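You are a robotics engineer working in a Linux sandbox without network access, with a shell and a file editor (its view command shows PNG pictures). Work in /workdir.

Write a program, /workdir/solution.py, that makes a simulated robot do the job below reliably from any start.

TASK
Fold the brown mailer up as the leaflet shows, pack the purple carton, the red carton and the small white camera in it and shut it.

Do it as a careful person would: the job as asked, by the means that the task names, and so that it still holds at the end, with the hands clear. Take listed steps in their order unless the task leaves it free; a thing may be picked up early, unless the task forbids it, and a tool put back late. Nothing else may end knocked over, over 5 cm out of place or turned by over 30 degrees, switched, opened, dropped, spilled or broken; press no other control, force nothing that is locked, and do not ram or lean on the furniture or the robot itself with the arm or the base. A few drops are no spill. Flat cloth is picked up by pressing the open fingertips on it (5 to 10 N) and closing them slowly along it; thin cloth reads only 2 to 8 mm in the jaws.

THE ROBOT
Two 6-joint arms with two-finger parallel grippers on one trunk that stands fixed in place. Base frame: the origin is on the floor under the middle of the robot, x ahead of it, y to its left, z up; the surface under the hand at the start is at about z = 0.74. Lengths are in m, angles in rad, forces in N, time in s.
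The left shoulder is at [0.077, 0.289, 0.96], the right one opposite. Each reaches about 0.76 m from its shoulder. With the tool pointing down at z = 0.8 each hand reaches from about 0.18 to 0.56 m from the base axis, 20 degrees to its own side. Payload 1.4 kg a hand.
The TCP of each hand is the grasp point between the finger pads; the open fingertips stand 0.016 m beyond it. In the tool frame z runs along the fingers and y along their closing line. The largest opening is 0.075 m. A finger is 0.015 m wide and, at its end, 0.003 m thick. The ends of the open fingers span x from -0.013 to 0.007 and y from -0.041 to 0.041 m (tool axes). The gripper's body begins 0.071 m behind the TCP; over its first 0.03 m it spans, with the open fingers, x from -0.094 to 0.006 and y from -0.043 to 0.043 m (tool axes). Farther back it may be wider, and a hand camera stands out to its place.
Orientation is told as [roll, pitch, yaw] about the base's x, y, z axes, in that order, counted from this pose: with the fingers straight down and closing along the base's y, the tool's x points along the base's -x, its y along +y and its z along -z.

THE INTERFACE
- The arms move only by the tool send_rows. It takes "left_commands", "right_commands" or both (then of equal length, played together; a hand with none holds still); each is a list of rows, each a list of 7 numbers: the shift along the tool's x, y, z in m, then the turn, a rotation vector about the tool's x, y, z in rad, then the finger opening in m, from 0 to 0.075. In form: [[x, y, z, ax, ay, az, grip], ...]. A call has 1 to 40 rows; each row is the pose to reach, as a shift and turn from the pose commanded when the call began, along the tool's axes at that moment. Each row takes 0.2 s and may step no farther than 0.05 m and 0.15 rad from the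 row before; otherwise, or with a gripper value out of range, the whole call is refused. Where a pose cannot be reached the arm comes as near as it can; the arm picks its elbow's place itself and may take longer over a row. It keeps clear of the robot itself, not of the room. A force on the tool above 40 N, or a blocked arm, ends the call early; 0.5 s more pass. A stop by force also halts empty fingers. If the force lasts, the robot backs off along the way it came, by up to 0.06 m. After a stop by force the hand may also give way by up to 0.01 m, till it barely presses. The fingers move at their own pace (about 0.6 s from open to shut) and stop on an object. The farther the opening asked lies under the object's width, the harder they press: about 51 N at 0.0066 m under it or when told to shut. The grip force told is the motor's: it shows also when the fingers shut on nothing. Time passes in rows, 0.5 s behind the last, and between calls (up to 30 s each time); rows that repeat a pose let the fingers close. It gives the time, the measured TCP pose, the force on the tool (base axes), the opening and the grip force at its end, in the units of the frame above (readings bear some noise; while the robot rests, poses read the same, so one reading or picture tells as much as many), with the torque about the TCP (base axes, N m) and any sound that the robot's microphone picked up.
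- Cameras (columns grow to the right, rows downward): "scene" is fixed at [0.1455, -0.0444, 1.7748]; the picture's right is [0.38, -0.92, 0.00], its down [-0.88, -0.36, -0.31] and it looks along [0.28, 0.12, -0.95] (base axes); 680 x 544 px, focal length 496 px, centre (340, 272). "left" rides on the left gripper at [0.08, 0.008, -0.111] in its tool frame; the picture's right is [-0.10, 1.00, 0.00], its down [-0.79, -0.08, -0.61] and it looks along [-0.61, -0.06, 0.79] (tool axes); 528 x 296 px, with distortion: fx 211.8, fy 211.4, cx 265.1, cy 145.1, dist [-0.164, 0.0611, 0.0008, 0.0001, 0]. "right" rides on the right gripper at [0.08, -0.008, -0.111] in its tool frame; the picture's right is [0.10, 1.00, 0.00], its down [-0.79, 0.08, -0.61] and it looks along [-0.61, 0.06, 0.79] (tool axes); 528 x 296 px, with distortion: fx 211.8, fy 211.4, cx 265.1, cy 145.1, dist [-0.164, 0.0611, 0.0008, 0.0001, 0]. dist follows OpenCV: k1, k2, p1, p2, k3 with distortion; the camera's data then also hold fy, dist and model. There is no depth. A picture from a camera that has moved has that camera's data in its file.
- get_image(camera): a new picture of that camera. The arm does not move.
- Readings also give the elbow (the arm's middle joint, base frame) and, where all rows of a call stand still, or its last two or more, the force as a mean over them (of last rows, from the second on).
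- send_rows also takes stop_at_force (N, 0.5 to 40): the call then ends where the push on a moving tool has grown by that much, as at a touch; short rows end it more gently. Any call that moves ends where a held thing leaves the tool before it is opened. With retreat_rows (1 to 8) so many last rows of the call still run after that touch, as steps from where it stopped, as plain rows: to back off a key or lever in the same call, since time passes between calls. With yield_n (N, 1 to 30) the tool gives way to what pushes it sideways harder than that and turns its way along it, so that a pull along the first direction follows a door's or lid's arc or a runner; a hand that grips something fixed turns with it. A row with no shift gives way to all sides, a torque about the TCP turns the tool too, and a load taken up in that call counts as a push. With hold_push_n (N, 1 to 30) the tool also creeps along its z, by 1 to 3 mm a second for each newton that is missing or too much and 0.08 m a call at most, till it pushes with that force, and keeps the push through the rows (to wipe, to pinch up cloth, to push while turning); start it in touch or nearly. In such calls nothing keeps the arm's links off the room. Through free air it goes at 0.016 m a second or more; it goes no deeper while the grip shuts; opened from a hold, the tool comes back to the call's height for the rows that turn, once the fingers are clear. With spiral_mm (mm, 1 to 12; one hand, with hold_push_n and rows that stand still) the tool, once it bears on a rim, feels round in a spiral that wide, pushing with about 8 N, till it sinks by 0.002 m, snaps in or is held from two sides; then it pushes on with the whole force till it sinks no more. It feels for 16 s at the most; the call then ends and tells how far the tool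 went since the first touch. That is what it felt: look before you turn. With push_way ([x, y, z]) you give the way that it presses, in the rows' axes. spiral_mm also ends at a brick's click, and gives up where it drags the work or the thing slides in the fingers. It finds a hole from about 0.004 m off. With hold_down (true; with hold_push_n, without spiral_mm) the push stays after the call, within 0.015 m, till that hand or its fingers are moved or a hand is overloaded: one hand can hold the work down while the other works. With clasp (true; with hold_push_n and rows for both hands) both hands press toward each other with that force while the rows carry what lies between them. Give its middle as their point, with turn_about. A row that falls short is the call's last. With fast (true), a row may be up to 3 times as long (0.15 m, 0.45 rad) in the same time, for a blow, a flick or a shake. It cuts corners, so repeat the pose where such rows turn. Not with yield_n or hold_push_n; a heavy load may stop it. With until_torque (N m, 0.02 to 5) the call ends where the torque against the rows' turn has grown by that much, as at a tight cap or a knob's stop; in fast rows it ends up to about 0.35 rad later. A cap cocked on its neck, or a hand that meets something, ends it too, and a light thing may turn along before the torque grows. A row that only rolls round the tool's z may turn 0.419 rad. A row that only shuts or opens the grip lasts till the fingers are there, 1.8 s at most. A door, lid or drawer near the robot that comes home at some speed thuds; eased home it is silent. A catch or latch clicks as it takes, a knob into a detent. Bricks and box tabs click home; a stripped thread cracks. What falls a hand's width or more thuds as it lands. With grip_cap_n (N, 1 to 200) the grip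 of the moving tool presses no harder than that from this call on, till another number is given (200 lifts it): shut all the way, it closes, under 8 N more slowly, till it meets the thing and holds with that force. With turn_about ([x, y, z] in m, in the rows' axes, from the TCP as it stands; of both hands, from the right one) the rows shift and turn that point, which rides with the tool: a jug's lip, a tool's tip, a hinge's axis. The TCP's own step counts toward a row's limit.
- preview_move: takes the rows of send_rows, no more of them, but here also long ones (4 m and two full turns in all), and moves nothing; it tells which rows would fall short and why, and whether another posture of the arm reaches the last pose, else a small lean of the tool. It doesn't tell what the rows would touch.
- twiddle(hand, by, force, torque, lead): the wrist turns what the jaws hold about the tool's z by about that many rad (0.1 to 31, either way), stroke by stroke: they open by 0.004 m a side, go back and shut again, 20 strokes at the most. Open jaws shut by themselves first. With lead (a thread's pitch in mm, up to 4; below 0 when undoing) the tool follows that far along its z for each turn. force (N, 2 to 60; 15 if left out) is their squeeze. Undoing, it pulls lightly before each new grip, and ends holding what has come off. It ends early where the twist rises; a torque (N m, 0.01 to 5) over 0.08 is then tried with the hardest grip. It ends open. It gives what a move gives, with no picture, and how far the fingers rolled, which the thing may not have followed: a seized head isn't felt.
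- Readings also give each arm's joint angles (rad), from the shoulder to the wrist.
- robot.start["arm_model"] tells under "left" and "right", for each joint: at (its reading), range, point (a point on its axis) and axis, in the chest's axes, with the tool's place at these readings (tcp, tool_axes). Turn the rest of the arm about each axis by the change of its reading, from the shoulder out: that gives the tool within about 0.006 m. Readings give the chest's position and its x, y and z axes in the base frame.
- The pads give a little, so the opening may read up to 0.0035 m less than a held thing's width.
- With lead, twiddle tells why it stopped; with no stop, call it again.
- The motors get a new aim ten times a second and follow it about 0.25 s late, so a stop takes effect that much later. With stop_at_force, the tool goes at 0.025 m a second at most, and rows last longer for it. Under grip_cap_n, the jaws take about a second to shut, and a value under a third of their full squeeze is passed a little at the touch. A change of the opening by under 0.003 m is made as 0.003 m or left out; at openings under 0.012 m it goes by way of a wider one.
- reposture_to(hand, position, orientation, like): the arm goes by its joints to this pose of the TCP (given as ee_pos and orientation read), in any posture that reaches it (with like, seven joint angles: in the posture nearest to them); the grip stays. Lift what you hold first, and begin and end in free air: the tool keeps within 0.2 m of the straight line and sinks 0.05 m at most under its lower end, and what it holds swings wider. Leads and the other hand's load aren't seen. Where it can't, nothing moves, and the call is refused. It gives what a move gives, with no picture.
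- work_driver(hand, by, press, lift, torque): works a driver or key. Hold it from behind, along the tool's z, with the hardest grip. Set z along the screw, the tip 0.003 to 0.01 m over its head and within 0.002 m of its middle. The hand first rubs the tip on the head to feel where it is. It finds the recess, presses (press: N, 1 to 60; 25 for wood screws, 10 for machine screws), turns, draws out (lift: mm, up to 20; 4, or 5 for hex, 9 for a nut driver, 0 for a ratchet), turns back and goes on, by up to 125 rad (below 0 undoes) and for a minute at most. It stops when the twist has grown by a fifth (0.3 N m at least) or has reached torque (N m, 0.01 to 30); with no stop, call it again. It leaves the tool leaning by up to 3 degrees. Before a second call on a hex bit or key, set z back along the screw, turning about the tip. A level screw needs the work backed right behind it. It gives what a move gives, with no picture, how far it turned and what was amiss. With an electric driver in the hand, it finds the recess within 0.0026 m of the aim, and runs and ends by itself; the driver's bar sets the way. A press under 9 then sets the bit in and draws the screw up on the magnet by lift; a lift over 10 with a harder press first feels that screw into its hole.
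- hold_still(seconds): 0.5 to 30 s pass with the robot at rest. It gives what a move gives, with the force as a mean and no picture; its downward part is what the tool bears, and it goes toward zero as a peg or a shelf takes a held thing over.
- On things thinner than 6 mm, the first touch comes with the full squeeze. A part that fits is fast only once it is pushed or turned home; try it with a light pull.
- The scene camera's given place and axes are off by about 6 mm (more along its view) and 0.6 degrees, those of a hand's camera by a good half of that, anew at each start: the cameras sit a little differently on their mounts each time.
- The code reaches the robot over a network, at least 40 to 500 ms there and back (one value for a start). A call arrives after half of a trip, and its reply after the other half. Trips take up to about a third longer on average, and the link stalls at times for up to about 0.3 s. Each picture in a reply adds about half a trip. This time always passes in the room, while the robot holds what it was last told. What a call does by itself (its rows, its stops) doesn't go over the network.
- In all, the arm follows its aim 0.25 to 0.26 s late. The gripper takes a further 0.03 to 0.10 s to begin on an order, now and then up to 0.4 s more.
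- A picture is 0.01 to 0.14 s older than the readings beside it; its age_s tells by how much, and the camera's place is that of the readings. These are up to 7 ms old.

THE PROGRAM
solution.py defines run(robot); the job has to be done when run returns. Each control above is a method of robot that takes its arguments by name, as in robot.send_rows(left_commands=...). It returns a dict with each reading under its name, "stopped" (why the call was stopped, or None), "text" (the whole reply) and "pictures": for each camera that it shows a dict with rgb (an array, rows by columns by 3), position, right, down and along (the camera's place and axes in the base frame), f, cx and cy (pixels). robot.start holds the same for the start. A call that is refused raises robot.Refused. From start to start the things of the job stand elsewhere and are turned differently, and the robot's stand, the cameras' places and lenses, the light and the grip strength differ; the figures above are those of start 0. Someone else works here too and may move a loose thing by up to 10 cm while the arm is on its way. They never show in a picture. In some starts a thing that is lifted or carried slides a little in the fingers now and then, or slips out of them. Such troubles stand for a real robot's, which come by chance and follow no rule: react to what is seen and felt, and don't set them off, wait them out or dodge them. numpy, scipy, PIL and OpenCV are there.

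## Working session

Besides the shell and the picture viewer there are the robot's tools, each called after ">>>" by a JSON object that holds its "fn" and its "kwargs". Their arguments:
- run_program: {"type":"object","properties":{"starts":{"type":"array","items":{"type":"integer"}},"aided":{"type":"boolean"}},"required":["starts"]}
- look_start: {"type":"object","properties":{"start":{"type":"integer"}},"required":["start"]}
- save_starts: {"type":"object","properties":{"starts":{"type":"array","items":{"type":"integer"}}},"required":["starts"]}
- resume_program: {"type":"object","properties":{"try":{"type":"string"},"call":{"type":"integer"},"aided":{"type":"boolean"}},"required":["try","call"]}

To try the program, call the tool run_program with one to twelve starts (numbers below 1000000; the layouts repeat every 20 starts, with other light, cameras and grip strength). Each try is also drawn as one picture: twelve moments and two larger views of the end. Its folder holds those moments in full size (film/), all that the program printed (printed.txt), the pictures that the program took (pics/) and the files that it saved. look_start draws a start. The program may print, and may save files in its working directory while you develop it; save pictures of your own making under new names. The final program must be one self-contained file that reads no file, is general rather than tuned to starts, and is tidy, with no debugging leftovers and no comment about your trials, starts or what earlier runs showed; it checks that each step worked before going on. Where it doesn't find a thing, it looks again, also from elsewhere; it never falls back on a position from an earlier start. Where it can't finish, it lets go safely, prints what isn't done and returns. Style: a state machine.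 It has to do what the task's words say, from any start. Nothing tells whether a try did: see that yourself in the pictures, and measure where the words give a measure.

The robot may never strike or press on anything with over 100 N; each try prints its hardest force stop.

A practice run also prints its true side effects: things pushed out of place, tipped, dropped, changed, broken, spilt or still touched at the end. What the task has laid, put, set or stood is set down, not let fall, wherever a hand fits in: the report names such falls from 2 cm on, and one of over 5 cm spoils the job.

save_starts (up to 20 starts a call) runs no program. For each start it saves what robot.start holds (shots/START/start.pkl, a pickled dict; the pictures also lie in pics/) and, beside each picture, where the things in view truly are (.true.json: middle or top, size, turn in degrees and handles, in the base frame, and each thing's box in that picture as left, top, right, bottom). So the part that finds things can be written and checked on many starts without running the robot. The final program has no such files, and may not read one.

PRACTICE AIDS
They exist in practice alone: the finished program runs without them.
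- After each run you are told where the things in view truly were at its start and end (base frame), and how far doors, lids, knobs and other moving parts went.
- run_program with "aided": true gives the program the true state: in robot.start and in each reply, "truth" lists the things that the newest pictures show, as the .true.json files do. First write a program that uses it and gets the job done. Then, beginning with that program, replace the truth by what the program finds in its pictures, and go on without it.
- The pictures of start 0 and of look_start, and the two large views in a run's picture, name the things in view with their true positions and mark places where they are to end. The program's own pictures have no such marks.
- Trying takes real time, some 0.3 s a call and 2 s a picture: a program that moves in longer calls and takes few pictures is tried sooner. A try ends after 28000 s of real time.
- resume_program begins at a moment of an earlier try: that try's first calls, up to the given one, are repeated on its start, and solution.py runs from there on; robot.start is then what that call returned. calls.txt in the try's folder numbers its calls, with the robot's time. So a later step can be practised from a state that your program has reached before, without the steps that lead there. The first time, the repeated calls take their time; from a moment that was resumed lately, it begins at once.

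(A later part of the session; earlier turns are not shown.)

```bash
cd /workdir; cat dev/dbg.py dev/mk.sh dev/rep.py dev/q.sh dev/st.py; cat dev/e18.py dev/e19.py dev/r4.py
```

```text
# ---------------------------------------------------------------- development only
import builtins, pickle, time
np.set_printoptions(precision=4, suppress=True, linewidth=200)
_LOG = open('out.txt', 'w')
def print(*a): builtins.print(*a, file=_LOG, flush=True)
def tool(az, tilt, yaw):
    return rot(np.array([np.sin(az * DEG), -np.cos(az * DEG), 0]) * tilt * DEG) @ rot_z(yaw * DEG) @ DOWN
VIEWS = ((170, 25), (90, 10)); QUIET = False; TRACE = False
RESUME = None
class Counted:
    def __init__(s, robot): s._r = robot; s.n = 0; s.start = robot.start; s.Refused = robot.Refused
    def __getattr__(s, k):
        f = getattr(s._r, k)
        def call(**a): s.n += 1; return f(**a)
        return call
class Dev(Folder):
    def __init__(s, robot):
        s.rep = type(robot).__name__ == 'Rep'; s.tr = {}; s.tbox = None; s.at = None
        if not s.rep: robot = Counted(robot)
        if RESUME and not s.rep: robot.start = dict(robot.start, **RESUME['start']); robot.n = RESUME['n']
        super().__init__(robot); s.robot = robot
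        if RESUME and not s.rep:
            s.at = RESUME['name']; s.__dict__.update(RESUME['cell'])
            for h in s.both: h.__dict__.update(RESUME[h.side]); h.push = np.r_[h.push, 0, 0, 0][:6]
            if isinstance(getattr(s, 'pinned', None), tuple): s.pinned = (s.arms.hands[s.pinned[0]], *s.pinned[1:])
    def ck(s, name):
        if s.rep: return
        plain = lambda v: isinstance(v, (np.ndarray, dict, float, int, str, type(None)))
        st = dict(name=name, n=s.robot.n, start={k: v for k, v in {**s.robot.start, **s.arms.reply}.items() if k not in ('pictures', 'text')}, cell={k: v for k, v in s.__dict__.items() if plain(v) and k not in ('at', 'rep')})
        if getattr(s, 'pinned', None): st['cell']['pinned'] = (s.pinned[0].side, *s.pinned[1:])
        for h in s.both: st[h.side] = {k: v for k, v in h.__dict__.items() if plain(v)}
        pickle.dump(st, open(f'ck_{name}.pkl', 'wb')); print('CK', name, s.robot.n, 't=%.0f' % s.arms.reply['t'])
    def begin(s):
        if s.rep: s.box = s.robot.base()
        else:
            s.survey(); s.truth('left', 'right'); s.tbox = s.truebox(); s.box0 = s.box
    def truebox(s):
        m = s.tr['brown mailer']; yaw = (m['yaw'] + 90) * DEG
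        return on_table(*m['centre'][:2], yaw)
    def refresh(s):
        if s.rep: B = s.robot.base(); s.box = on_table(B[0, 3], B[1, 3], rotvec(B[:3, :3])[2])
        else: s.box = s.box0 @ inverse(s.tbox) @ s.truebox()
    def truth(s, *cams, tag='', views=()):
        if s.rep:
            print(tag, s.robot.report())
            if views: s.robot.snap(*views, tag=tag)
            s.tr = {k: dict(now=v) for k, v in s.robot.angles().items()}; return s.tr
        seen = {}
        for c in cams or ('scene', 'left', 'right'):
            r = s.robot.get_image(camera=c)
            for t in r.get('truth') or []: seen[t['name'].replace('brown mailer ', '')] = t
        sh = lambda n: n.replace('left ', 'l').replace('right ', 'r').replace('front ear', 'FE').replace('back ear', 'BE')
        m = seen.get('brown mailer', {})
        if tag or s.changed(seen): print(tag, '   box', m.get('centre'), m.get('yaw'), m.get('tilt'), ' '.join('%s=%.0f' % (sh(k), t['now']) for k, t in seen.items() if abs(t.get('now', 0) - s.tr.get(k, {}).get('now', 0)) >= 1))
        s.tr.update(seen); return s.tr
    def note(s, tag):
        if s.rep and QUIET and tag[:4] != 'rest': return
        s.truth(tag=tag, views=VIEWS if '*' in tag else ())
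    def go(s, ways, speed=0.2, frame=None, say=False, **opts):
        st = super().go(ways, speed, frame, **opts); r = s.arms.reply; f = s.box if frame is None else frame
        extra = {k: v for k, v in r.items() if not (k.startswith(('left_', 'right_', 'chest', 'left joints', 'right joints')) or k in ('text', 't', 'truth', 'pictures', 'stopped', 'stops so far'))}
        if st or extra: print('   **', (st or '')[:80], extra)
        for h, v in ways.items():
            w = (*v[-1], 0, 0); sg = h.sign
            p = carry(inverse(f) @ h.pose, np.array([0, sg * w[3] * h.width / 2, .016])) * 1000 * [1, sg, 1]
            if say or (np.linalg.norm(p - w[0]) > 12 and not (len(ways) > 1 and h is getattr(s, 'pinned', [0])[0]) and not TRACE): print('  %.0f' % r['t'], h.side[0], 'cmd', np.round(w[0]), 'err', np.round(p - w[0], 1), 'F', np.round(f[:3, :3].T @ h.force * [1, sg, 1], 1), 'w %.1f' % (h.width * 1000))
        return st
    def trace(s, h, steps, w, extra):
        if TRACE: print('   ', steps[-1] if isinstance(steps[-1], str) else round(steps[-1]), 'err', np.round(s.where(h, w[3]) - w[0], 1), 'x%.1f' % extra, s.live())
    def dump(s, *names):
        B = inverse(s.truebox())
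        for n in names:
            t = s.tr[n]; print('     ', n, np.round(carry(B, t['centre']) * 1000, 1), {k: v for k, v in t.items() if k not in ('name', 'box', 'centre')})
    def changed(s, seen): return any(abs(t.get('now', 0) - s.tr.get(k, {}).get('now', 0)) >= 1 for k, t in seen.items())
    def tip(s, h, finger=0): return np.round(carry(inverse(s.box) @ h.pose, [0, h.sign * finger * h.width / 2, .016]) * 1000 * [1, h.sign, 1], 1)
    def live(s):
        if s.rep: return s.robot.report()
        sh = lambda n: n.replace('brown mailer ', '').replace('left ', 'l').replace('right ', 'r').replace('front ear', 'FE').replace('back ear', 'BE').replace(' wall', '')
        T = s.arms.reply.get('truth') or []; m = [t for t in T if t['name'] == 'brown mailer']
        for t in T: s.tr[t['name'].replace('brown mailer ', '')] = t
        return ' '.join('%s=%.0f' % (sh(t['name']), t['now']) for t in T if abs(t.get('now', 0)) >= 1) + ''.join(' box %s %s t%s' % (t['centre'], t['yaw'], t['tilt']) for t in m)
    def mv(s, h, pts, speed=.1, tag='', **o):
        st = Cell.go(s, {h: pts}, speed, **o); w = (*pts[-1], 0, 0)
        print(tag, np.round(w[0]), 'err', np.round(s.tip(h, w[3]) - w[0], 1), 'F', h.force * [1, h.sign, 1], 'w%.0f' % (h.width * 1000), s.live(), (st or '')[:90], *[v for k, v in s.arms.reply.items() if 'sound' in k or 'heard' in k]); return st
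#!/bin/bash
# dev/mk.sh [-r RUNNUMBER CHECKPOINT] EXP...
cd /workdir; R=""
if [ "$1" = -r ]; then R=$(python3 -c "
import pickle,base64,glob,sys,zlib
f=glob.glob('runs/$2_*/ck_$3.pkl')[0]; b=open(f,'rb').read()
print('import base64,zlib; RESUME=pickle.loads(zlib.decompress(base64.b64decode(%r)))'%base64.b64encode(zlib.compress(b)).decode()); print('resume try',f.split('/')[1],'call',pickle.loads(b)['n'],file=sys.stderr)"); shift 3; fi
(cat src/[a-y]_*.py dev/dbg.py; echo "$R"; cat $(for e in "$@"; do echo dev/$e.py; done)) > solution.py; python3 -m py_compile solution.py
"""Own physics replica with a mock of the robot's interface (no pictures)."""
import sys, os, pickle, mujoco, numpy as np, cv2
from scipy.spatial import ConvexHull
G = {}
for f in ('a_base', 'c_model'): exec(open(f'/workdir/src/{f}.py').read(), G)
globals().update({k: v for k, v in G.items() if not k.startswith('__')})
ST = pickle.load(open('/workdir/shots/0/start.pkl', 'rb'))
KP = np.array([80, 80, 80, 10, 10, 10.]); FR = np.array([0.005, 0.014, 0.010, 0.008, 0.008, 0.009])
def S(a): return ' '.join('%.5f' % x for x in np.ravel(a))
def quat(R): return Rotation.from_matrix(R).as_quat()[[3, 0, 1, 2]]
def boxpts(x, y, z): return np.array([[a, b, c] for a in x for b in y for c in z], float)
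def cyl(c, ax, r, h):
    ax = unit(ax); a = unit(np.cross(ax, [.3, .5, .8])); b = np.cross(ax, a)
    return np.array([np.array(c) + s * h * ax + r * (np.cos(t) * a + np.sin(t) * b) for s in (1, -1) for t in np.arange(10) * np.pi / 5])
def fsec(z, x0): t = 3 + (16 - z) * 22 / 84; return [(6.5 if z < 10 else 5.5, 0, z), (6.5 if z < 10 else 5.5, t, z), (x0, 0, z), (x0, min(t, 3 + (16 - z) * .12), z)]
FING = [np.array(fsec(16, -5) + fsec(0, -12)), np.array(fsec(0, -12) + fsec(-8, -27) + fsec(-38, -55) + fsec(-58, -94) + fsec(-68, -94))]
BODY = {'rail': boxpts((-94, 6), (-43, 43), (-85, -70)), 'cyl': cyl((-44, 0, -141), (0, 0, 1), 31, 56), 'cam': boxpts((72, 102), (-20, 20), (-136, -106)), 'brk': boxpts((-14, 80), (-12, 12), (-140, -125))}
from scipy.optimize import nnls
def hulldist(A, B):
    c = A.mean(0); M = np.zeros((5, len(A) + len(B))); M[:3, :len(A)] = (A - c).T; M[:3, len(A):] = (c - B).T; M[3, :len(A)] = 10; M[4, len(A):] = 10
    return nnls(M, np.array([0, 0, 0, 10., 10]), maxiter=500)[1]
class Refused(Exception): pass
class Rep:
    Refused = Refused
    def __init__(s, box=(.35, .03, 0), angles={}, k=1.4, mu=.36, muc=.4, items=None, earbase=True, yt=-.358, xt=.353):
        s.meshes = {}; s.col = {}; s.ch = {h: Chain(ST['arm_model'][h], np.array([0, 0, .96])) for h in SIDES}
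        def geom(name, pts, col, extra=''):
            s.meshes[name] = np.array(pts); s.col[name] = col; return f'<geom name="{name}" type="mesh" mesh="{name}" {extra}/>'
        def panel(n):
            par, pt, ax, o = PANELS[n]; o = o.copy(); c = o.mean(0)
            if n == 'front': o = o[[0, 1, 2, -1]]
            if par: o[:2] += np.cross(ax, [0, 0, 1])[:2] * -.0004
            L = np.linalg.norm(o[1] - o[0]); kk = k * L
            j = '<freejoint name="box"/>' if not par else f'<joint name="{n}" pos="{S(pt)}" axis="{S(ax)}" stiffness="{kk}" frictionloss="{kk * 10 * DEG}" damping="{kk * .02}" armature="1e-4" range="-2.0 {2.44 if n in ("front", "back") else 3.1}" solreffriction=".004 1" solimpfriction=".999 .9999 .001"/>'
            g = geom(n, [[*p, z] for p in o for z in (0, CARD * MM)], (110, 160, 205), f'density="190" friction="{muc}" contype="2" conaffinity="7"')
            return f'<body name="{n}">{j}{g}' + ''.join(panel(m) for m in PANELS if PANELS[m][0] == n) + '</body>'
        def arm(h):
            ch = s.ch[h]; x = ''; T = ch.tool; P = ch.points; A = ch.axes; rob = 'contype="4" conaffinity="7" mass="0" friction="1" priority="2"'; c = h[0].upper()
            for i, m in enumerate((.5, 1.2, 1., .45, .4, .7)):
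                com = (P[i] + P[i + 1]) / 2 if i < 5 else carry(T, [-.03, 0, -.1])
                x += f'<body name="{h}{i}" gravcomp="1"><inertial pos="{S(com)}" mass="{m}" diaginertia="{S([m * .002] * 3)}"/><joint name="{h}{i}" pos="{S(P[i])}" axis="{S(A[i])}" armature="{.03 if i < 3 else .004}" frictionloss="{KP[i] * FR[i]}" solreffriction=".004 1" solimpfriction=".999 .9999 .001"/>'
                if i == 2: x += geom(c + 'fore', cyl((P[2] + P[3]) / 2 + [0, 0, .03], P[3] - P[2], .035, .13), (230, 230, 230), rob)
                if i == 3: x += geom(c + 'j4', cyl(P[3], A[3], .032, .035), (90, 90, 90), rob) + geom(c + 'j5', cyl(P[4] + unit(P[4] - P[5]) * [1, 1, 0] * .03, A[4], .03, .03), (90, 90, 90), rob)
            for n, p in BODY.items(): x += geom(c + n, carry(T, p * MM), (70, 70, 70), rob)
            for sg in (1, -1):
                x += f'<body name="{h}f{sg}" gravcomp="1"><inertial pos="{S(T[:3, 3])}" mass=".05" diaginertia="1e-5 1e-5 1e-5"/><joint name="{h}f{sg}" type="slide" axis="{S(T[:3, 1] * sg)}" range="0 .0375" armature=".3" damping="60"/>'
                x += ''.join(geom(f'{c}{"tip" if i == 0 else "fin"}{"+" if sg * SIDES[h] > 0 else "-"}', carry(T, p * [1, sg, 1] * MM), (60, 60, 60) if i else (40, 40, 120), rob) for i, p in enumerate(FING)) + '</body>'
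            return x + '</body>' * 6
        st = 'contype="1" conaffinity="6"'
        w = f'<geom name="table" type="plane" size="2 2 .1" pos="0 0 .74" friction="{mu}" priority="1" {st}/>' + geom('shelf', boxpts((-.075, .17), (-.44, .44), (.8, .855)), (120, 120, 120), st)
        w += geom('shirts', boxpts((xt - .115, xt + .115), (yt - .095, yt + .095), (.74, .782)), (60, 60, 200), st) + geom('bottles', boxpts((xt + .127, xt + .215), (yt - .043, yt + .103), (.74, .824)), (90, 160, 90), st)
        w += geom('tray', boxpts((xt - .123, xt + .123), (yt + .677, yt + .94), (.74, .775)), (40, 80, 120), st) + geom('teal', boxpts((xt - .06, xt + .08), (yt + .72, yt + .9), (.74, .84)), (130, 130, 20), st)
        w += geom('leaflet', np.array([[xt + a, yt + b, c] for a, c in ((.28, .74), (.43, .995), (.43, .74)) for b in (.51, .94)]), (220, 220, 220), st)
        for n, (p, sz) in (items or {}).items():
            w += f'<body name="{n}" pos="{S([p[0], p[1], TABLE + sz[2] / 2])}" euler="0 0 {p[2]}"><freejoint/>' + geom(n, boxpts(*[(-a / 2, a / 2) for a in sz]), (160, 60, 160), 'contype="2" conaffinity="7" mass=".04" friction=".5"') + '</body>'
        w += panel('base') + arm('left') + arm('right')
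        act = ''.join(f'<position joint="{h}{i}" kp="{KP[i]}" kv="{KP[i] * .07}"/>' for h in SIDES for i in range(6)) + ''.join(f'<position joint="{h}f1" kp="15000" forcerange="-100 100"/>' for h in SIDES)
        eq = ''.join(f'<joint joint1="{h}f1" joint2="{h}f-1" solref=".004 1" solimp=".99 .999 .001"/>' for h in SIDES)
        ex = ''.join(f'<exclude body1="{h}{a}" body2="{h}{b}"/>' for h in SIDES for a, b in [(2, 5), (3, 5), ('f1', 'f-1'), (3, 'f1'), (3, 'f-1')])
        ex += ''.join(f'<exclude body1="base" body2="{h} {e} ear"/>' for h in SIDES for e in ('front', 'back') if not earbase)
        ex += ''.join(f'<exclude body1="{h} outer" body2="{h} inner"/>' for h in SIDES)
        ms = ''.join(f'<mesh name="{n}" vertex="{S(p)}"/>' for n, p in s.meshes.items())
        s.m = m = mujoco.MjModel.from_xml_string(f'<mujoco><compiler angle="radian"/><option timestep=".002" integrator="implicitfast" cone="elliptic" impratio="10"/><default><geom solref=".005 1" solimp=".98 .995 .0005"/></default><asset>{ms}</asset><worldbody>{w}</worldbody><actuator>{act}</actuator><equality>{eq}</equality><contact>{ex}</contact></mujoco>')
        s.d = d = mujoco.MjData(m); s.names = [n for n in PANELS if n != 'base']; s.qa = np.array([m.joint(n).qposadr[0] for n in s.names])
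        s.ja = {h: np.array([m.joint(f'{h}{i}').qposadr[0] for i in range(6)]) for h in SIDES}
        d.joint('box').qpos = [box[0], box[1], TABLE, *quat(rot_z(box[2] * DEG))]
        a = np.array([angles.get(n, angles.get(n.split(' ', 1)[-1], 0)) for n in s.names]) * DEG; d.qpos[s.qa] = a; m.qpos_spring[s.qa] = a - np.clip(a, -9 * DEG, 9 * DEG)
        s.q = {h: s.ch[h].at.copy() for h in SIDES}; s.cmd = {h: s.ch[h].tool.copy() for h in SIDES}; s.g = {h: .075 for h in SIDES}; s.gn = dict(s.g); s.err = {h: np.eye(4) for h in SIDES}
        for h in SIDES:
            for sg in (1, -1): d.joint(f'{h}f{sg}').qpos = .0375
        s.y0 = np.array([25 if 'ear' in n else 19 for n in s.names]) * DEG; s.u = np.zeros(12); s.cons = {}; s.gaps = {}; s.peak = np.zeros((2, len(s.names))); s.latched = set(); s.frames = []; s.hull = {n: ConvexHull(p) for n, p in s.meshes.items()}
        for h in SIDES:
            s.cmd[h] = pose([.27, SIDES[h] * .26, 1.0], DOWN); s.q[h] = s.ch[h].solve(s.cmd[h], s.ch[h].at); d.qpos[s.ja[h]] = s.q[h] - s.ch[h].at
        s.u = np.r_[[d.qpos[s.ja[h]] for h in SIDES]].ravel(); s.run(.1); s.start = dict(s.reply(), arm_model=ST['arm_model']); s.clear()
    def near(s):
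        m = s.m
        if not hasattr(s, 'pairs'):
            L, R, T = [[n for n in s.meshes if f(n)] for f in (lambda n: n[0] == 'L', lambda n: n[0] == 'R', lambda n: n in ('shelf', 'shirts', 'bottles', 'tray', 'teal', 'leaflet'))]
            s.pairs = [(a, b, .025 if any(x[1:] in ('j4', 'j5', 'fore') for x in (a, b)) else .010) for a in L for b in R] + [(a, b, .012) for a in L + R for b in T]
            s.pid = np.array([(m.geom(a).id, m.geom(b).id) for a, b, _ in s.pairs]); s.d2 = mujoco.MjData(m); s.arm = [n for n in L + R if n[1:4] != 'tip']
        s.d2.qpos[:] = s.d.qpos
        for h in SIDES: s.d2.qpos[s.ja[h]] = s.q[h] - s.ch[h].at
        mujoco.mj_kinematics(m, s.d2); a, b = s.pid.T
        for d in (s.d, s.d2):
            P = {}
            for i in np.nonzero(np.linalg.norm(d.geom_xpos[a] - d.geom_xpos[b], axis=1) < m.geom_rbound[a] + m.geom_rbound[b] + .025)[0]:
                x, y, lim = s.pairs[i]
                if d is s.d2 and y[0] != 'R' and y != 'shelf': continue
                for n in (x, y):
                    if n not in P: P[n] = s.pts(n, d); P[n] = (P[n], P[n].min(0), P[n].max(0))
                if max((P[x][1] - P[y][2]).max(), (P[y][1] - P[x][2]).max()) > lim: continue
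                g = hulldist(P[x][0], P[y][0]); key = x + '~' + y
                if g < lim: s.gaps[key] = min(s.gaps.get(key, 99), g * 1000)
        for n in s.arm:
            g = s.pts(n)[:, 2].min() - TABLE
            if g < (.004 if 'fin' in n else .012): s.gaps[n + '~table'] = min(s.gaps.get(n + '~table', 99), g * 1000)
    def pts(s, n, d=None):
        b = (d or s.d).body(s.m.geom(n).bodyid[0]); return s.meshes[n] @ b.xmat.reshape(3, 3).T + b.xpos
    def clear(s): s.cons = {}; s.gaps = {}; s.peak[:] = s.d.qpos[s.qa]
    def run(s, dur, q0=None):
        m, d = s.m, s.d; n = int(round(dur / .02)); q1 = np.r_[[s.q[h] - s.ch[h].at for h in SIDES]].ravel(); f = np.zeros(6)
        for i in range(n):
            s.u += .13 * ((q1 if q0 is None else q0 + (q1 - q0) * (i + 1) / n) - s.u); d.ctrl[:12] = s.u
            for j, h in enumerate(SIDES): s.gn[h] += np.clip(s.g[h] - s.gn[h], -.0025, .0025); d.ctrl[12 + j] = s.gn[h] / 2
            mujoco.mj_step(m, d, 10); a = d.qpos[s.qa]; p = m.qpos_spring[s.qa]
            p = np.clip(p, np.where(a > s.y0, np.maximum(.565 * (a - s.y0), 0), a - 41 * DEG), a + 41 * DEG)
            for h in SIDES:
                ix = [s.names.index(f'{h} {x}') for x in ('outer', 'top', 'inner')]
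                if abs(a[ix[0]] / DEG - 90) < 8 and abs(a[ix].sum() / DEG - 270) < 6: s.latched.add(h)
                if h in s.latched: p[ix] = np.pi / 2; m.jnt_stiffness[[m.joint(s.names[k]).id for k in ix]] = 1.5
            m.qpos_spring[s.qa] = p; s.peak = np.array([np.minimum(s.peak[0], a), np.maximum(s.peak[1], a)])
            if i % 10 == 9: s.near()
            if i % 2 == 0:
                for k in range(d.ncon):
                    g1, g2 = d.contact.geom[k]
                    if g1 == 0 and m.geom_contype[g2] == 2: continue
                    mujoco.mj_contactForce(m, d, k, f)
                    if f[0] > .15: key = '/'.join(sorted((m.geom(g1).name, m.geom(g2).name))); s.cons[key] = max(s.cons.get(key, 0), f[0])
    def reply(s):
        r = dict(stopped=None, t=s.d.time, text='')
        for h in SIDES:
            ch = s.ch[h]; q = s.d.qpos[s.ja[h]] + ch.at; T, J = ch.jacobian(q); F = -np.linalg.solve(J.T, KP * (s.q[h] - q))
            r.update({h + '_ee_pos': T[:3, 3], h + '_orientation': Rotation.from_matrix(T[:3, :3] @ DOWN).as_euler('xyz'), h + '_joint angles': np.insert(q, 2, 0), h + '_ft_force': F[:3], h + '_grip_width': 2 * s.d.joint(h + 'f1').qpos[0]})
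        return r
    def send_rows(s, left_commands=None, right_commands=None, **kw):
        rows = {h: r for h, r in (('left', left_commands), ('right', right_commands)) if r}; c0 = dict(s.cmd)
        if 'grip_cap_n' in kw:
            for h in rows: s.m.actuator_forcerange[12 + list(SIDES).index(h)] = np.array([-2, 2]) * min(50, kw['grip_cap_n'])
        for i in range(len(next(iter(rows.values())))):
            q0 = np.r_[[s.q[h] - s.ch[h].at for h in SIDES]].ravel()
            for h, r in rows.items(): s.cmd[h] = c0[h] @ nudge(np.array(r[i][:6])); s.q[h] = s.ch[h].solve(s.cmd[h], s.q[h]); s.g[h] = r[i][6]
            s.run(.2, q0)
        s.run(.6); return s.reply()
    def reposture_to(s, hand, position, orientation):
        s.cmd[hand] = pose(position, Rotation.from_euler('xyz', orientation).as_matrix() @ DOWN); s.q[hand] = s.ch[hand].solve(s.cmd[hand], s.q[hand]); s.run(.4); return s.reply()
    def hold_still(s, seconds): s.run(seconds); return s.reply()
    def base(s): b = s.d.body('base'); return pose(b.xpos, b.xmat.reshape(3, 3))
    def angles(s): return dict(zip(s.names, s.d.qpos[s.qa] / DEG))
    def report(s):
        sh = lambda n: n.replace('left ', 'l').replace('right ', 'r').replace('front ear', 'FE').replace('back ear', 'BE')
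        B = s.base(); rv = rotvec(B[:3, :3]) / DEG; a = s.d.qpos[s.qa] / DEG; lo, hi = s.peak / DEG
        t = ' '.join(f'{sh(n)}={x:.0f}' + (f'[{l:.0f}..{u:.0f}]' if max(u - x, x - l) > 4 and (u - x > 4 and x - l > 4 or True) else '') for n, x, l, u in zip(s.names, a, lo, hi) if u - l > 2)
        t = f'    box {B[0, 3] * 1000:.0f} {B[1, 3] * 1000:.0f} z{(B[2, 3] - TABLE) * 1000:.0f} yaw {rv[2]:.0f} | {t} | ' + ' '.join(f'{sh(k)}:{v:.0f}' for k, v in s.cons.items() if not (k[1:4] == 'tip' and k.endswith('/base') and v < 30)) + ''.join(f' !{k}={v:.0f}' for k, v in s.gaps.items()) + (f' LATCHED {s.latched}' if s.latched else '')
        s.clear(); return t
    def draw(s, az, el, size=330, span=.42, at=(0, 0, .08)):
        az, el = az * DEG, el * DEG; f = -np.array([np.cos(el) * np.cos(az), np.cos(el) * np.sin(az), np.sin(el)]); r = unit(np.cross(f, [0, 0, 1.])); dn = np.cross(f, r)
        c = s.base()[:3, 3] * [1, 1, 0] + [0, 0, TABLE] + at; im = np.full((size, size, 3), 245, np.uint8); zb = np.full((size, size), 1e9); X, Y = np.meshgrid(np.arange(size), np.arange(size))
        for n, p in s.meshes.items():
            if n in ('shelf', 'leaflet', 'teal') and el < 60 * DEG: continue
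            b = s.d.body(s.m.geom(n).bodyid[0]); R = b.xmat.reshape(3, 3); V = (p @ R.T + b.xpos - c) @ np.array([r, dn, f]).T * size / span + [size / 2, size / 2, 0]
            for tri, eq in zip(s.hull[n].simplices, s.hull[n].equations):
                N = np.array([r, dn, f]) @ R @ eq[:3]
                if N[2] > -1e-3: continue
                mk = np.zeros((size, size), np.uint8); cv2.fillConvexPoly(mk, np.round(V[tri, :2]).astype(np.int32), 1); ys, xs = np.nonzero(mk)
                z = np.clip(V[tri[0], 2] - (N[0] * (xs - V[tri[0], 0]) + N[1] * (ys - V[tri[0], 1])) / N[2], V[tri, 2].min(), V[tri, 2].max()); ok = z < zb[ys, xs]
                zb[ys[ok], xs[ok]] = z[ok]; im[ys[ok], xs[ok]] = np.clip(np.array(s.col[n]) * (.8 + .45 * N @ [-.45, -.6, -.5]) + 15, 0, 255)
        e = cv2.Laplacian(np.minimum(zb, 600).astype(np.float32), cv2.CV_32F); im[e > 2.5] = 0
        return im
    def snap(s, *views, tag='', **kw):
        for v in views or ((200, 35),): im = s.draw(*v, **kw); cv2.putText(im, tag, (3, 12), 0, .45, (200, 0, 0)); s.frames.append(im)
    def save(s, cols=4):
        if s.frames:
            fr = s.frames + [s.frames[0] * 0] * (-len(s.frames) % cols); cv2.imwrite('/workdir/tmp/a.png', np.vstack([np.hstack(fr[i:i + cols]) for i in range(0, len(fr), cols)]))
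def load(*extra):
    import glob
    g = {}; os.chdir('/workdir/tmp')
    for f in sorted(glob.glob('/workdir/src/[a-y]_*.py')) + ['/workdir/dev/dbg.py'] + [f'/workdir/dev/{e}.py' for e in extra]: exec(compile(open(f).read(), f, 'exec'), g)
    g['print'] = print; g['PLAY'][:] = 0; g['Hand'].bend = lambda s, j, h: np.zeros(6); return g
def one(a):
    import io, contextlib, traceback
    i, spec = a; out = io.StringIO()
    with contextlib.redirect_stdout(out):
        g = load(sys.argv[1]); su = dict(g.get('SETUP', {})); b = list(su.get('box', (.355, .03, 0)))
        for kv in spec.split(','):
            if '=' not in kv: b[1] = float(kv)
            elif kv[:2] == 'x=': b[0] = float(kv[2:])
            elif kv[:4] == 'yaw=': b[2] = float(kv[4:])
            elif kv[0].isupper(): g[kv.split('=')[0]] = eval(kv.split('=')[1])
            else: su[kv.split('=')[0]] = eval(kv.split('=')[1])
        su.update(box=b); su.setdefault('yt', b[1] - .39); r = Rep(**su); print('==', spec)
        try: g['run'](r)
        except g['Trouble'] as e: print('TROUBLE', e, [f.lineno for f in traceback.extract_tb(e.__traceback__) if 'src/f' in f.filename or 'dev/r' in f.filename][1:])
        finally:
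            if i == 0: r.save(g.get('COLS', 4))
if __name__ == '__main__':
    with multiprocessing.Pool(2) as p:
        for o in p.imap(one, list(enumerate(sys.argv[2:] or ['0.04']))): print(o, end='')
#!/bin/bash
# static queries: dev/q.sh <<EOF ... (st.py preloaded)
cd /workdir; (echo "import sys; sys.path.insert(0,'/workdir/dev'); from st import *"; cat) > tmp/q_$$.py; python3 tmp/q_$$.py; rm tmp/q_$$.py
"""Static clearance checks: from st import *;  clear(y, L=(tip,angles,opening,finger,push), R=..., angles={})"""
import sys; sys.path.insert(0, '/workdir/dev')
from rep import *
import rep as _r
g = _r.load(); stance, swing = g['stance'], g['swing']
CH = {h: Chain(ST['arm_model'][h], np.array([0, 0, .96])) for h in SIDES}
def parts(h, q, w):
    ch = CH[h]; P, A, T = ch.points, ch.axes, ch.tool; L = ch.links(q); tool = L[-1] @ T
    o = {'fore': carry(L[2], cyl((P[2] + P[3]) / 2 + [0, 0, .03], P[3] - P[2], .035, .13)), 'j4': carry(L[3], cyl(P[3], A[3], .032, .035)), 'j5': carry(L[3], cyl(P[4] + unit(P[4] - P[5]) * [1, 1, 0] * .03, A[4], .03, .03))}
    for n, p in BODY.items(): o[n] = carry(tool, p * MM)
    for sg in (1, -1): o['fin' + ('+' if sg * SIDES[h] > 0 else '-')] = carry(tool, (FING[1] * MM + [0, w / 2, 0]) * [1, sg, 1])
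    return o
def ik(h, box, st):
    T, w, push = stance(box, SIDES[h], *st); ch = CH[h]
    q = ch.solve(pose([.3, SIDES[h] * .2, .93], DOWN), ch.at); T0 = ch.forward(q); d = gap(T0, T)
    for f in (.34, .67, 1):
        q = ch.solve(T0 @ nudge(d * f), q)
        if q is None: return None
    qc = q + ch.jacobian(q)[1].T @ np.r_[push, np.cross(T[:3, 2] * .016, push)] / (KP / 1.1)
    return q, qc, w
def room(y, xt):
    yt = y - .39
    return {'shelf': boxpts((-.075, .17), (-.44, .44), (.8, .855)), 'shirts': boxpts((xt - .115, xt + .115), (yt - .095, yt + .095), (.74, .782)), 'bottles': boxpts((xt + .127, xt + .215), (yt - .043, yt + .103), (.74, .824)),
            'tray': boxpts((xt - .123, xt + .123), (yt + .677, yt + .94), (.74, .775)), 'teal': boxpts((xt - .06, xt + .08), (yt + .72, yt + .9), (.74, .84)), 'leaflet': np.array([[xt + a, yt + b, c] for a, c in ((.28, .74), (.43, .995), (.43, .74)) for b in (.51, .94)])}
def dist(A, B, cut=.06):
    d = max((A.min(0) - B.max(0)).max(), (B.min(0) - A.max(0)).max())
    return d if d > cut else hulldist(A, B)
def clear(y, L=None, R=None, angles=None, x=.369, xt=.303, skip=()):
    """Smallest spare margin in mm (joint margin counts 200 mm/rad over 0.06) and what sets it."""
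    box = on_table(x, y, 0); S = {}; res = []
    for h, st in (('left', L), ('right', R)):
        if st is None: continue
        s = ik(h, box, st)
        if s is None: return -99, h + ' no IK'
        q, qc, w = s; m = np.minimum(q - CH[h].range[:, 0], CH[h].range[:, 1] - q); res.append(((m.min() - .06) * 200, f'{h[0]} j{m.argmin() + 1}'))
        S[h] = (parts(h, q, w), parts(h, qc, w)); obs = room(y, xt)
        if angles is not None:
            F = panel_frames(box, {n: angles.get(n, angles.get(n.split(' ', 1)[-1], 0)) for n in PANELS})
            obs.update({n: carry(F[n], [[*p, z] for p in PANELS[n][3] for z in (0, CARD * MM)]) for n in PANELS if n not in skip})
        for a, A in S[h][0].items():
            if 'fin' not in a: res.append((A[:, 2].min() * 1000 - 750, f'{h[0]}{a}~table'))
            res += [(dist(A, B) * 1000 - (8 if b not in PANELS else 2), f'{h[0]}{a}~{b}') for b, B in obs.items()]
    if len(S) == 2:
        for k in (0, 1):
            res += [(dist(A, B) * 1000 - (25 if {a, b} & {'j4', 'j5', 'fore'} else 10), f'l{a}~r{b}') for a, A in S['left'][k].items() for b, B in S['right'][k].items()]
    m, n = min(res); return round(m), n
def show(tag, ys=(-.055, .04, .135), **k): print(tag, *['%4d %-16s' % clear(y, **k) for y in ys])
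SETUP=dict(box=(.376,-.001,-5),angles={'front':79,'left front ear':84,'left inner':8}); TRACE=True; VIEWS=()
def run(robot):
    c=Dev(robot); h,o=c.both
    if not c.at: c.begin(); c.go({h:[((-12,220,110),(12,0,0),60)],o:[((0,150,150),(0,20,0),0)]}); c.pin(o,0,15,(0,35,0))
    c.truth('left','right'); c.roll_side(h); c.ck('pinched')
    c.work(h,[((-12,100,20),(22,0,0),0,0,(0,-2.7,0))],.1,rest=3,grip_cap_n=200); c.note('hard')
    c.work(h,[((-12,100,27),(22,0,0),24),((-12,100,110),(22,0,0),30)],.1); c.note('free')
SETUP=dict(box=(.376,-.001,-5),angles={'front':79,'left front ear':84,'left inner':8}); TRACE=True; VIEWS=()
def run(robot):
    c=Dev(robot); h,o=c.both; F=FRONT_WALL; A=(22,0,0)
    if not c.at: c.begin(); c.go({h:[((-12,220,110),(12,0,0),60)],o:[((0,150,150),(0,20,0),0)]}); c.pin(o,0,15,(0,35,0)); c.roll_side(h)
    c.truth('left','right'); c.mv(h,[((-12,100,22),A,0,0,(0,-2.7,-6))],tag='hold')
    c.unpin(((0,45,110),(10,30,-30)),((-95,60,110),(25,30,-90),22,-1))
    c.mv(o,[F.contact(62,56,0)],.1,'out'); c.mv(o,[F.contact(80,56,1),F.contact(93,56,3)],.06,'up'); c.truth('left'); c.ck('up')
    c.mv(h,[((-12,100,22),A,10,0,(0,-2.7,0))],tag='w10',rest=2)
    c.mv(h,[((-12,100,22),A,14,0,(0,-2.7,0))],tag='w14',rest=2)
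    c.mv(h,[((-12,100,22),A,22,0,(0,-2.7,0))],tag='w22',rest=2)
    c.mv(h,[((-12,100,22),A,9,0,(0,-2.7,0))],tag='w9',rest=2)
    c.mv(h,[((-12,100,12),A,6,0,(0,-2.7,-10))],tag='down',rest=2,grip_cap_n=10)
    c.mv(h,[((-12,100,12),A,0,0,(0,-2.7,-10))],tag='hard',rest=2,grip_cap_n=200); c.note('hard')
    c.mv(h,[((-12,100,27),A,24),((-12,100,110),A,30)],tag='free')
SETUP=dict(box=(.375,.04,0),angles={'front':79}); FIRST=0; VIEWS=((200,30),); TRACE=False
def run(robot):
    c=Dev(robot); c.begin(); h,o=c.both[::-1] if FIRST else c.both
    c.go({h:[((0,170,150),(0,20,-60),60)],o:[((0,150,150),(0,20,0),0)]})
    c.pin(o,10,25,(0,35,0)); c.go({h:[((-70,145,120),(6,0,0),36)]})
    c.fold_front_ear(h); c.note('rest*'); c.refresh()
    c.go({h:[((-12,190,100),(18,0,0),75,-1)]})
    print(c.prise(h,INNER_WALL)); c.note('set*'); c.refresh(); c.roll_side(h)
```

```bash
cd /workdir; cat src/d_calib.py; ls runs; cat dev/mont.py; cat shots/11/pics/000_scene.true.json | head -c 5000
```

```text
# ---------------------------------------------------------------- pictures

class View:
    """A picture with the place of its camera."""

    def __init__(self, picture, hand=None):
        self.rgb, self.hand = picture["rgb"], hand
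        self.focal = np.array([picture["f"], picture.get("fy", picture["f"])])
        self.centre = np.array([picture["cx"], picture["cy"]])
        self.dist = np.array(picture.get("dist", np.zeros(5)))
        u, _, v = np.linalg.svd(np.array([picture["right"], picture["down"], picture["along"]]).T)
        self.given = pose(picture["position"], u @ v)
        if hand:
            self.joints, self.width = hand.joints + hand.bend(hand.joints, hand.heading), hand.width
            self.seat = inverse(hand.chain.forward(hand.joints)) @ self.given
        self.place = self.expected()
        logs = np.log(cv2.GaussianBlur(self.rgb.astype(np.float32), (0, 0), 0.8) + 4)
        self.light = logs.mean(axis=2)
        self.warmth = logs @ np.float32([1, -1.5, 0.5])     # higher on card than on the table, in light and shade
        self.free = ~self.own_gripper()

    def expected(self):
        if not self.hand:
            return self.given
        return self.hand.chain.forward(self.joints + self.hand.offset) @ self.seat @ nudge(self.hand.mount)

    def project(self, points, place=None):
        local = carry(inverse(self.place if place is None else place), points)
        depth = np.maximum(local[..., 2], 1e-3)
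        x, y = local[..., 0] / depth, local[..., 1] / depth
        k1, k2, p1, p2, _ = self.dist
        r2 = np.minimum(x * x + y * y, 9.0)
        scale = 1 + k1 * r2 + k2 * r2 * r2
        flat = np.stack([x * scale + 2 * p1 * x * y + p2 * (r2 + 2 * x * x),
                         y * scale + p1 * (r2 + 2 * y * y) + 2 * p2 * x * y], axis=-1)
        return np.clip(flat * self.focal + self.centre, -5000, 5000)

    def shows(self, pixels):
        """Which of these pixels are in the picture and not on the camera's own gripper."""
        seen = np.all((pixels > 6) & (pixels < np.array(self.free.shape[::-1]) - 6), axis=-1)
        seen[seen] = self.free[pixels[seen, 1].astype(int), pixels[seen, 0].astype(int)]
        return seen

    def own_gripper(self):
        """Mask of the pixels that the camera's own gripper covers."""
        mask = np.zeros(self.rgb.shape[:2], np.uint8)
        if self.hand:
            for sign in (1, -1):
                finger = np.array([(7, 0, 16), (7, 3, 16), (-8, 0, 16), (7, 0, -70), (7, 27, -60), (-94, 0, -60),
                                   (-94, 25, -60), (7, 27, -75)]) * MM
                pixels = self.project((finger + [0, self.width / 2, 0]) * [1, sign, 1], self.seat @ nudge(self.hand.mount))
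                cv2.fillConvexPoly(mask, cv2.convexHull(pixels.astype(np.int32)), 1)
            mask[222:, 130:400] = 1
            mask = cv2.dilate(mask, np.ones((17, 17), np.uint8))
        return mask > 0


def blank_rim():
    """Points along the rim of the flat blank, and their outward directions."""
    outlines = [(outline / MM).astype(np.float32) for *_, outline in PANELS.values()]
    points, normals = [], []
    for outline in outlines:
        for a, b in zip(outline, np.roll(outline, -1, axis=0)):
            count = max(1, int(np.linalg.norm(b - a) / 4))
            normal = unit([b[1] - a[1], a[0] - b[0]])
            for point in a + (b - a) * ((np.arange(count) + 0.5) / count)[:, None]:
                if all(cv2.pointPolygonTest(other, tuple(point + normal * out), False) < 0
                       for other in outlines for out in (2, 5, 8)):
                    points.append([*point, CARD])
                    normals.append([*normal, 0])
    return np.array(points) * MM, np.array(normals)


RIM, RIM_OUT = blank_rim()
STEP_KERNEL = np.r_[np.linspace(0.4, 1, 8), 0, -np.linspace(1, 0.4, 8)] / 5.6


def find_steps(image, pixels, normals, radius, highest):
    """Offset along each normal, and height, of the best downward step in an image."""
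    along = np.arange(-radius - 4, radius + 4.01, 0.5)
    tangents = normals[:, ::-1] * [-1, 1]
    profile = 0
    for aside in (-2, 0, 2):
        line = (pixels + aside * tangents)[:, None] + normals[:, None] * along[:, None]
        profile = profile + map_coordinates(image, [line[..., 1], line[..., 0]], order=1, mode="nearest") / 3
    steps = np.lib.stride_tricks.sliding_window_view(profile, len(STEP_KERNEL), axis=1) @ STEP_KERNEL
    steps[steps > highest] = 0
    along = along[8:-8]
    best = (steps * np.exp(-(along / radius) ** 2 / 2)).argmax(axis=1)
    height = steps[np.arange(len(best)), best]
    weight = np.maximum(steps - 0.7 * height[:, None], 0) * (np.abs(along - along[best][:, None]) < 2.1)
    return (weight * along).sum(axis=1) / (weight.sum(axis=1) + 1e-9), height


def search_blank(view):
    """Rough pose of the flat blank as this picture has it, and the share of its rim that shows there."""
    cell, reach = 0.004, 4
    xs, ys = np.arange(-0.1, 0.95, cell), np.arange(-0.6, 0.7, cell)
    ground = np.stack([*np.meshgrid(xs, ys, indexing="ij"), np.full((len(xs), len(ys)), TABLE)], axis=-1)
    pixels = view.project(ground).astype(np.float32)
    warmth = cv2.GaussianBlur(cv2.remap(view.warmth, pixels[..., 0], pixels[..., 1], cv2.INTER_LINEAR), (0, 0), 1)
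    seen = view.shows(pixels)
    steps = []
    for angle in np.arange(16) * np.pi / 8:
        shift = np.round(np.array([np.cos(angle), np.sin(angle)]) * reach).astype(int)
        step = np.roll(warmth, shift, (0, 1)) - np.roll(warmth, -shift, (0, 1))
        valid = np.roll(seen, shift, (0, 1)) & np.roll(seen, -shift, (0, 1))
        steps.append(np.where(valid, np.where(step < 0.17, np.clip(step / 0.06, -0.5, 1), 0) - 0.2, 0).astype(np.float32))
    rows, columns = slice(65, 175), slice(90, 230)      # where the mailer's middle may lie
    best = (-1, None)
    for yaw in np.radians(np.arange(-45, 46, 3)):
        cells = np.round(RIM[::2] @ rot_z(yaw).T / cell).astype(int)
        ways = np.round((np.arctan2(RIM_OUT[::2, 1], RIM_OUT[::2, 0]) + yaw) * 8 / np.pi).astype(int) % 16
        score = sum(steps[way][rows.start + i:rows.stop + i, columns.start + j:columns.stop + j]
                    for (i, j, _), way in zip(cells, ways)) / len(cells)
        i, j = np.unravel_index(score.argmax(), score.shape)
        if score[i, j] > best[0]:
            best = (score[i, j], on_table(xs[rows][i], ys[columns][j], yaw))
    return best[::-1]


def fit_to_blank(view, blank):
    """The camera's place in the frame of the flat blank, how sure that is, and the number of rim points that agree."""
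    start = inverse(blank) @ view.place
    change = np.zeros(6)
    for radius in (14, 14, 10, 7, 5, 4, 3, 3):
        place = start @ nudge(change)
        pixels = view.project(RIM, place)
        tangents = view.project(RIM + np.cross(RIM_OUT, [0, 0, MM]), place) - pixels
        normals = tangents[:, ::-1] * [1, -1] / (np.linalg.norm(tangents, axis=1)[:, None] + 1e-9)
        normals *= np.sign(((view.project(RIM + RIM_OUT * MM, place) - pixels) * normals).sum(axis=1))[:, None]
        seen = view.shows(pixels)
        offsets, heights = find_steps(view.warmth, pixels, normals, radius, 0.16)
        seen &= heights > 0.03
        slopes = np.stack([((view.project(RIM, start @ nudge(change + d * 1e-4)) - pixels) * normals).sum(axis=1) / 1e-4
                           for d in np.eye(6)], axis=1)
        prior = np.diag(1 / np.repeat([0.01, 0.05], 3) ** 2) * radius ** 2 / 4
        weights = seen * 1.0
        for _ in range(6):
            knowledge = slopes.T @ (weights[:, None] * slopes)
            step = np.linalg.solve(knowledge + prior, slopes.T @ (weights * offsets) - prior @ change)
            misses = offsets - slopes @ step
            weights = seen / (1 + (4 * misses / radius) ** 2)
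        change += step
    spread = np.linalg.inv(knowledge / 9 + prior * 0.01)
    return start @ nudge(change), spread, int((seen & (np.abs(misses) < 1)).sum())


FINGERTIP = np.array([6, 0.7, 16]) * MM       # the corner that stands highest in the hand's picture


def find_fingertips(views):
    """Pixels of the two fingertips, which stay dark in all of a hand's pictures."""
    view = views[0]
    bright = np.max([cv2.GaussianBlur(v.rgb[..., 0].astype(np.float32), (0, 0), 0.6) for v in views], axis=0)
    found = []
    for sign in (1, -1):
        point = (FINGERTIP + [0, view.width / 2, 0]) * [1, sign, 1]
        left, top = np.round(view.project(point, view.seat)).astype(int) - 20
        patch = cv2.resize(bright[top:top + 52, left:left + 40], None, fx=4, fy=4, interpolation=cv2.INTER_CUBIC)
        dark = np.percentile(patch[-40:], 15)
        rows = np.percentile(patch[:80], 30)
        _, labels = cv2.connectedComponents((patch < 0.55 * dark + 0.45 * rows).astype(np.uint8))
        counts = np.bincount(labels[-8:].ravel(), minlength=2)
        ys, xs = np.nonzero(labels == 1 + counts[1:].argmax())
        if len(ys) > 500 and ys.min() > 4:
            apex = np.array([xs[ys < ys.min() + 6].mean(), ys.min()])
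            found.append((point, (apex + 0.5) / 4 - 0.5 + [left, top]))
    return found


def calibrate(hands, sightings, blank):
    """Fit joint offsets, camera mounts and the blank's pose to the sightings of the blank. Returns that pose."""
    tips = {hand: find_fingertips([view for view, *_ in sightings if view.hand is hand]) for hand in hands}
    seats = {view.hand: view for view, *_ in sightings}
    weights = [np.linalg.inv(np.linalg.cholesky(spread + np.diag(np.repeat([0.001, 0.002], 3) ** 2)))
               for _, _, spread in sightings]
    usual = np.r_[[0.1, 0.1, 0.3], np.tile(np.repeat([0.03, 0.03, 0.003, 0.006], 3), len(hands))]

    def apply(values):
        for hand, part in zip(hands, values[3:].reshape(-1, 12)):
            hand.offset, hand.mount = part[:6], part[6:]
        return blank @ nudge([values[0], values[1], 0, 0, 0, values[2]])

    def misses(scaled):
        base = apply(scaled * usual)
        result = [scaled]
        result += [weight @ gap(view.expected(), base @ place) for (view, place, _), weight in zip(sightings, weights)]
        result += [(pixel - seats[hand].project(point, seats[hand].seat @ nudge(hand.mount))) / 0.7
                   for hand in hands for point, pixel in tips[hand]]
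        return np.concatenate(result)

    return apply(least_squares(misses, np.zeros(len(usual)), loss="soft_l1", f_scale=2, ftol=1e-4).x * usual)
002_start7
003_start16
003_start8
003_start9
004_start7
005_start7
006_start7
007_start11
008_start11
008_start16
008_start7
009_start11
010_start11
011_start11
012_start11
013_start11
014_start11
015_start11
016_start11
017_start11
018_start11
019_start11
020_start11
021_start11
022_start11
023_start11
024_start11
025_start11
026_start11
027_start11
028_start11
029_start11
import sys,cv2,glob,numpy as np,os
# usage: mont.py run scale cols [crop x0,y0,x1,y1 | -] names...
run=sys.argv[1]
d=sorted(glob.glob('/workdir/runs/*'))[-1] if run=='last' else glob.glob('/workdir/runs/%s*'%run)[0]
sc=float(sys.argv[2]); cols=int(sys.argv[3]); crop=None if sys.argv[4]=='-' else list(map(int,sys.argv[4].split(',')))
fs=[]
for n in sys.argv[5:]:
    if ':' in n:
        cam,sl=n.split(':',1); al=sorted(glob.glob(d+'/pics/*_%s.png'%cam)) if cam!='film' else sorted(glob.glob(d+'/film/*.png'))
        if ',' in sl or ':' not in sl: fs+=[al[int(i)] for i in sl.split(',') if i]
        else: fs+=al[slice(*[int(x) if x else None for x in sl.split(':')])]
    else: fs+=sorted(glob.glob(d+'/pics/%s*.png'%n))
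ims=[]
for f in fs:
    im=cv2.imread(f)
    if crop and im.shape[0]>400: im=im[crop[1]:crop[3],crop[0]:crop[2]]
    im=(255*(im/255.)**0.8).astype(np.uint8)
    ims.append((f,im))
W=int(ims[0][1].shape[1]*sc); out=[]
for f,im in ims:
    im=cv2.resize(im,(W,int(im.shape[0]*W/im.shape[1])),interpolation=cv2.INTER_CUBIC if W>im.shape[1] else cv2.INTER_AREA)
    cv2.putText(im,os.path.basename(f)[:-4],(4,14),0,0.45,(0,255,255),1); out.append(im)
rows=[]
for i in range(0,len(out),cols):
    r=out[i:i+cols]; H=max(x.shape[0] for x in r)
    r=[np.pad(x,((0,H-x.shape[0]),(0,0),(0,0))) for x in r]+[np.zeros((H,W,3),np.uint8)]*(cols-len(r))
    rows.append(np.hstack(r))
cv2.imwrite('/workdir/tmp/a.png',np.vstack(rows))
{"time_s": 0.0, "things": [{"name": "brown mailer", "centre": [0.369, 0.002, 0.741], "size": [0.206, 0.123, 0.003], "yaw": -92.0, "tilt": 0, "foot_top_z": [0.74, 0.743], "box": [231, 327, 397, 427]}, {"name": "purple carton", "centre": [0.495, -0.225, 0.748], "size": [0.048, 0.075, 0.016], "yaw": -86.0, "tilt": 0, "foot_top_z": [0.74, 0.756], "box": [475, 398, 558, 455]}, {"name": "brown mailer inside", "top": [0.373, 0.002, 0.743], "size": [0.162, 0.096], "yaw": -92.0}, {"name": "red carton", "centre": [0.634, -0.232, 0.748], "size": [0.048, 0.075, 0.016], "yaw": -119.0, "tilt": 0, "foot_top_z": [0.74, 0.756], "box": [568, 375, 639, 410]}, {"name": "small white camera", "centre": [0.483, 0.225, 0.754], "size": [0.052, 0.062, 0.028], "yaw": -85.0, "tilt": 0, "foot_top_z": [0.74, 0.768], "box": [278, 267, 327, 301]}, {"name": "brown mailer right wall top", "centre": [0.363, -0.176, 0.741], "moves": "turns", "axis": [-1.0, 0.03, 0.0], "pivot": [0.363, -0.172, 0.741], "now": 0.0, "shut_open": [90.0, 0.0], "box": [337, 427, 435, 466]}, {"name": "brown mailer right inner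 wall", "centre": [0.362, -0.214, 0.741], "handles": [[0.361, -0.241, 0.741]], "moves": "turns", "axis": [-1.0, 0.03, 0.0], "pivot": [0.363, -0.179, 0.741], "now": 0.0, "shut_open": [90.0, 0.0], "box": [340, 430, 476, 507]}, {"name": "brown mailer left front ear", "centre": [0.277, 0.133, 0.741], "handles": [[0.282, 0.154, 0.741]], "moves": "turns", "axis": [1.0, -0.03, 0.0], "pivot": [0.274, 0.105, 0.741], "now": -0.0, "shut_open": [90.0, 0.0], "box": [194, 332, 230, 355]}, {"name": "brown mailer right outer wall", "centre": [0.364, -0.137, 0.741], "moves": "turns", "axis": [-1.0, 0.03, 0.0], "pivot": [0.365, -0.101, 0.741], "now": 0.0, "shut_open": [90.0, 0.0], "box": [302, 396, 436, 464]}, {"name": "brown mailer left outer wall", "centre": [0.373, 0.141, 0.741], "moves": "turns", "axis": [1.0, -0.03, 0.0], "pivot": [0.372, 0.105, 0.741], "now": 0.0, "shut_open": [90.0, 0.0], "box": [211, 308, 314, 348]}, {"name": "brown mailer left wall top", "centre": [0.375, 0.18, 0.741], "moves": "turns", "axis": [1.0, -0.03, 0.0], "pivot": [0.374, 0.176, 0.741], "now": 0.0, "shut_open": [90.0, 0.0], "box": [213, 307, 289, 326]}, {"name": "brown mailer left inner wall", "centre": [0.376, 0.218, 0.741], "handles": [[0.377, 0.245, 0.741]], "moves": "turns", "axis": [1.0, -0.03, 0.0], "pivot": [0.375, 0.183, 0.741], "now": 0.0, "shut_open": [90.0, 0.0], "box": [198, 291, 287, 325]}, {"name": "brown mailer right front ear", "centre": [0.269, -0.122, 0.741], "handles": [[0.272, -0.144, 0.741]], "moves": "turns", "axis": [-1.0, 0.03, 0.0], "pivot": [0.268, -0.095, 0.741], "now": -0.0, "shut_open": [90.0, 0.0], "box": [241, 425, 321, 471]}, {"name": "brown mailer right back ear", "centre": [0.46, -0.129, 0.741], "handles": [[0.456, -0.15, 0.741]], "moves": "turns", "axis": [-1.0, 0.03, 0.0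], "pivot": [0.463, -0.101, 0.741], "now": 0.0, "shut_open": [90.0, 0.0], "box": [398, 379, 463, 419]}, {"name": "brown mailer front wall", "centre": [0.272, 0.005, 0.741], "moves": "turns", "axis": [0.03, 1.0, 0.0], "pivot": [0.307, 0.004, 0.741], "now": 0.0, "shut_open": [90.0, 0.0], "box": [196, 348, 300, 446]}, {"name": "travel bottle", "centre": [0.495, -0.32, 0.782], "size": [0.029, 0.029, 0.084], "yaw": -115.0, "tilt": 0, "foot_top_z": [0.74, 0.824], "box": [572, 401, 612, 489]}]}
```

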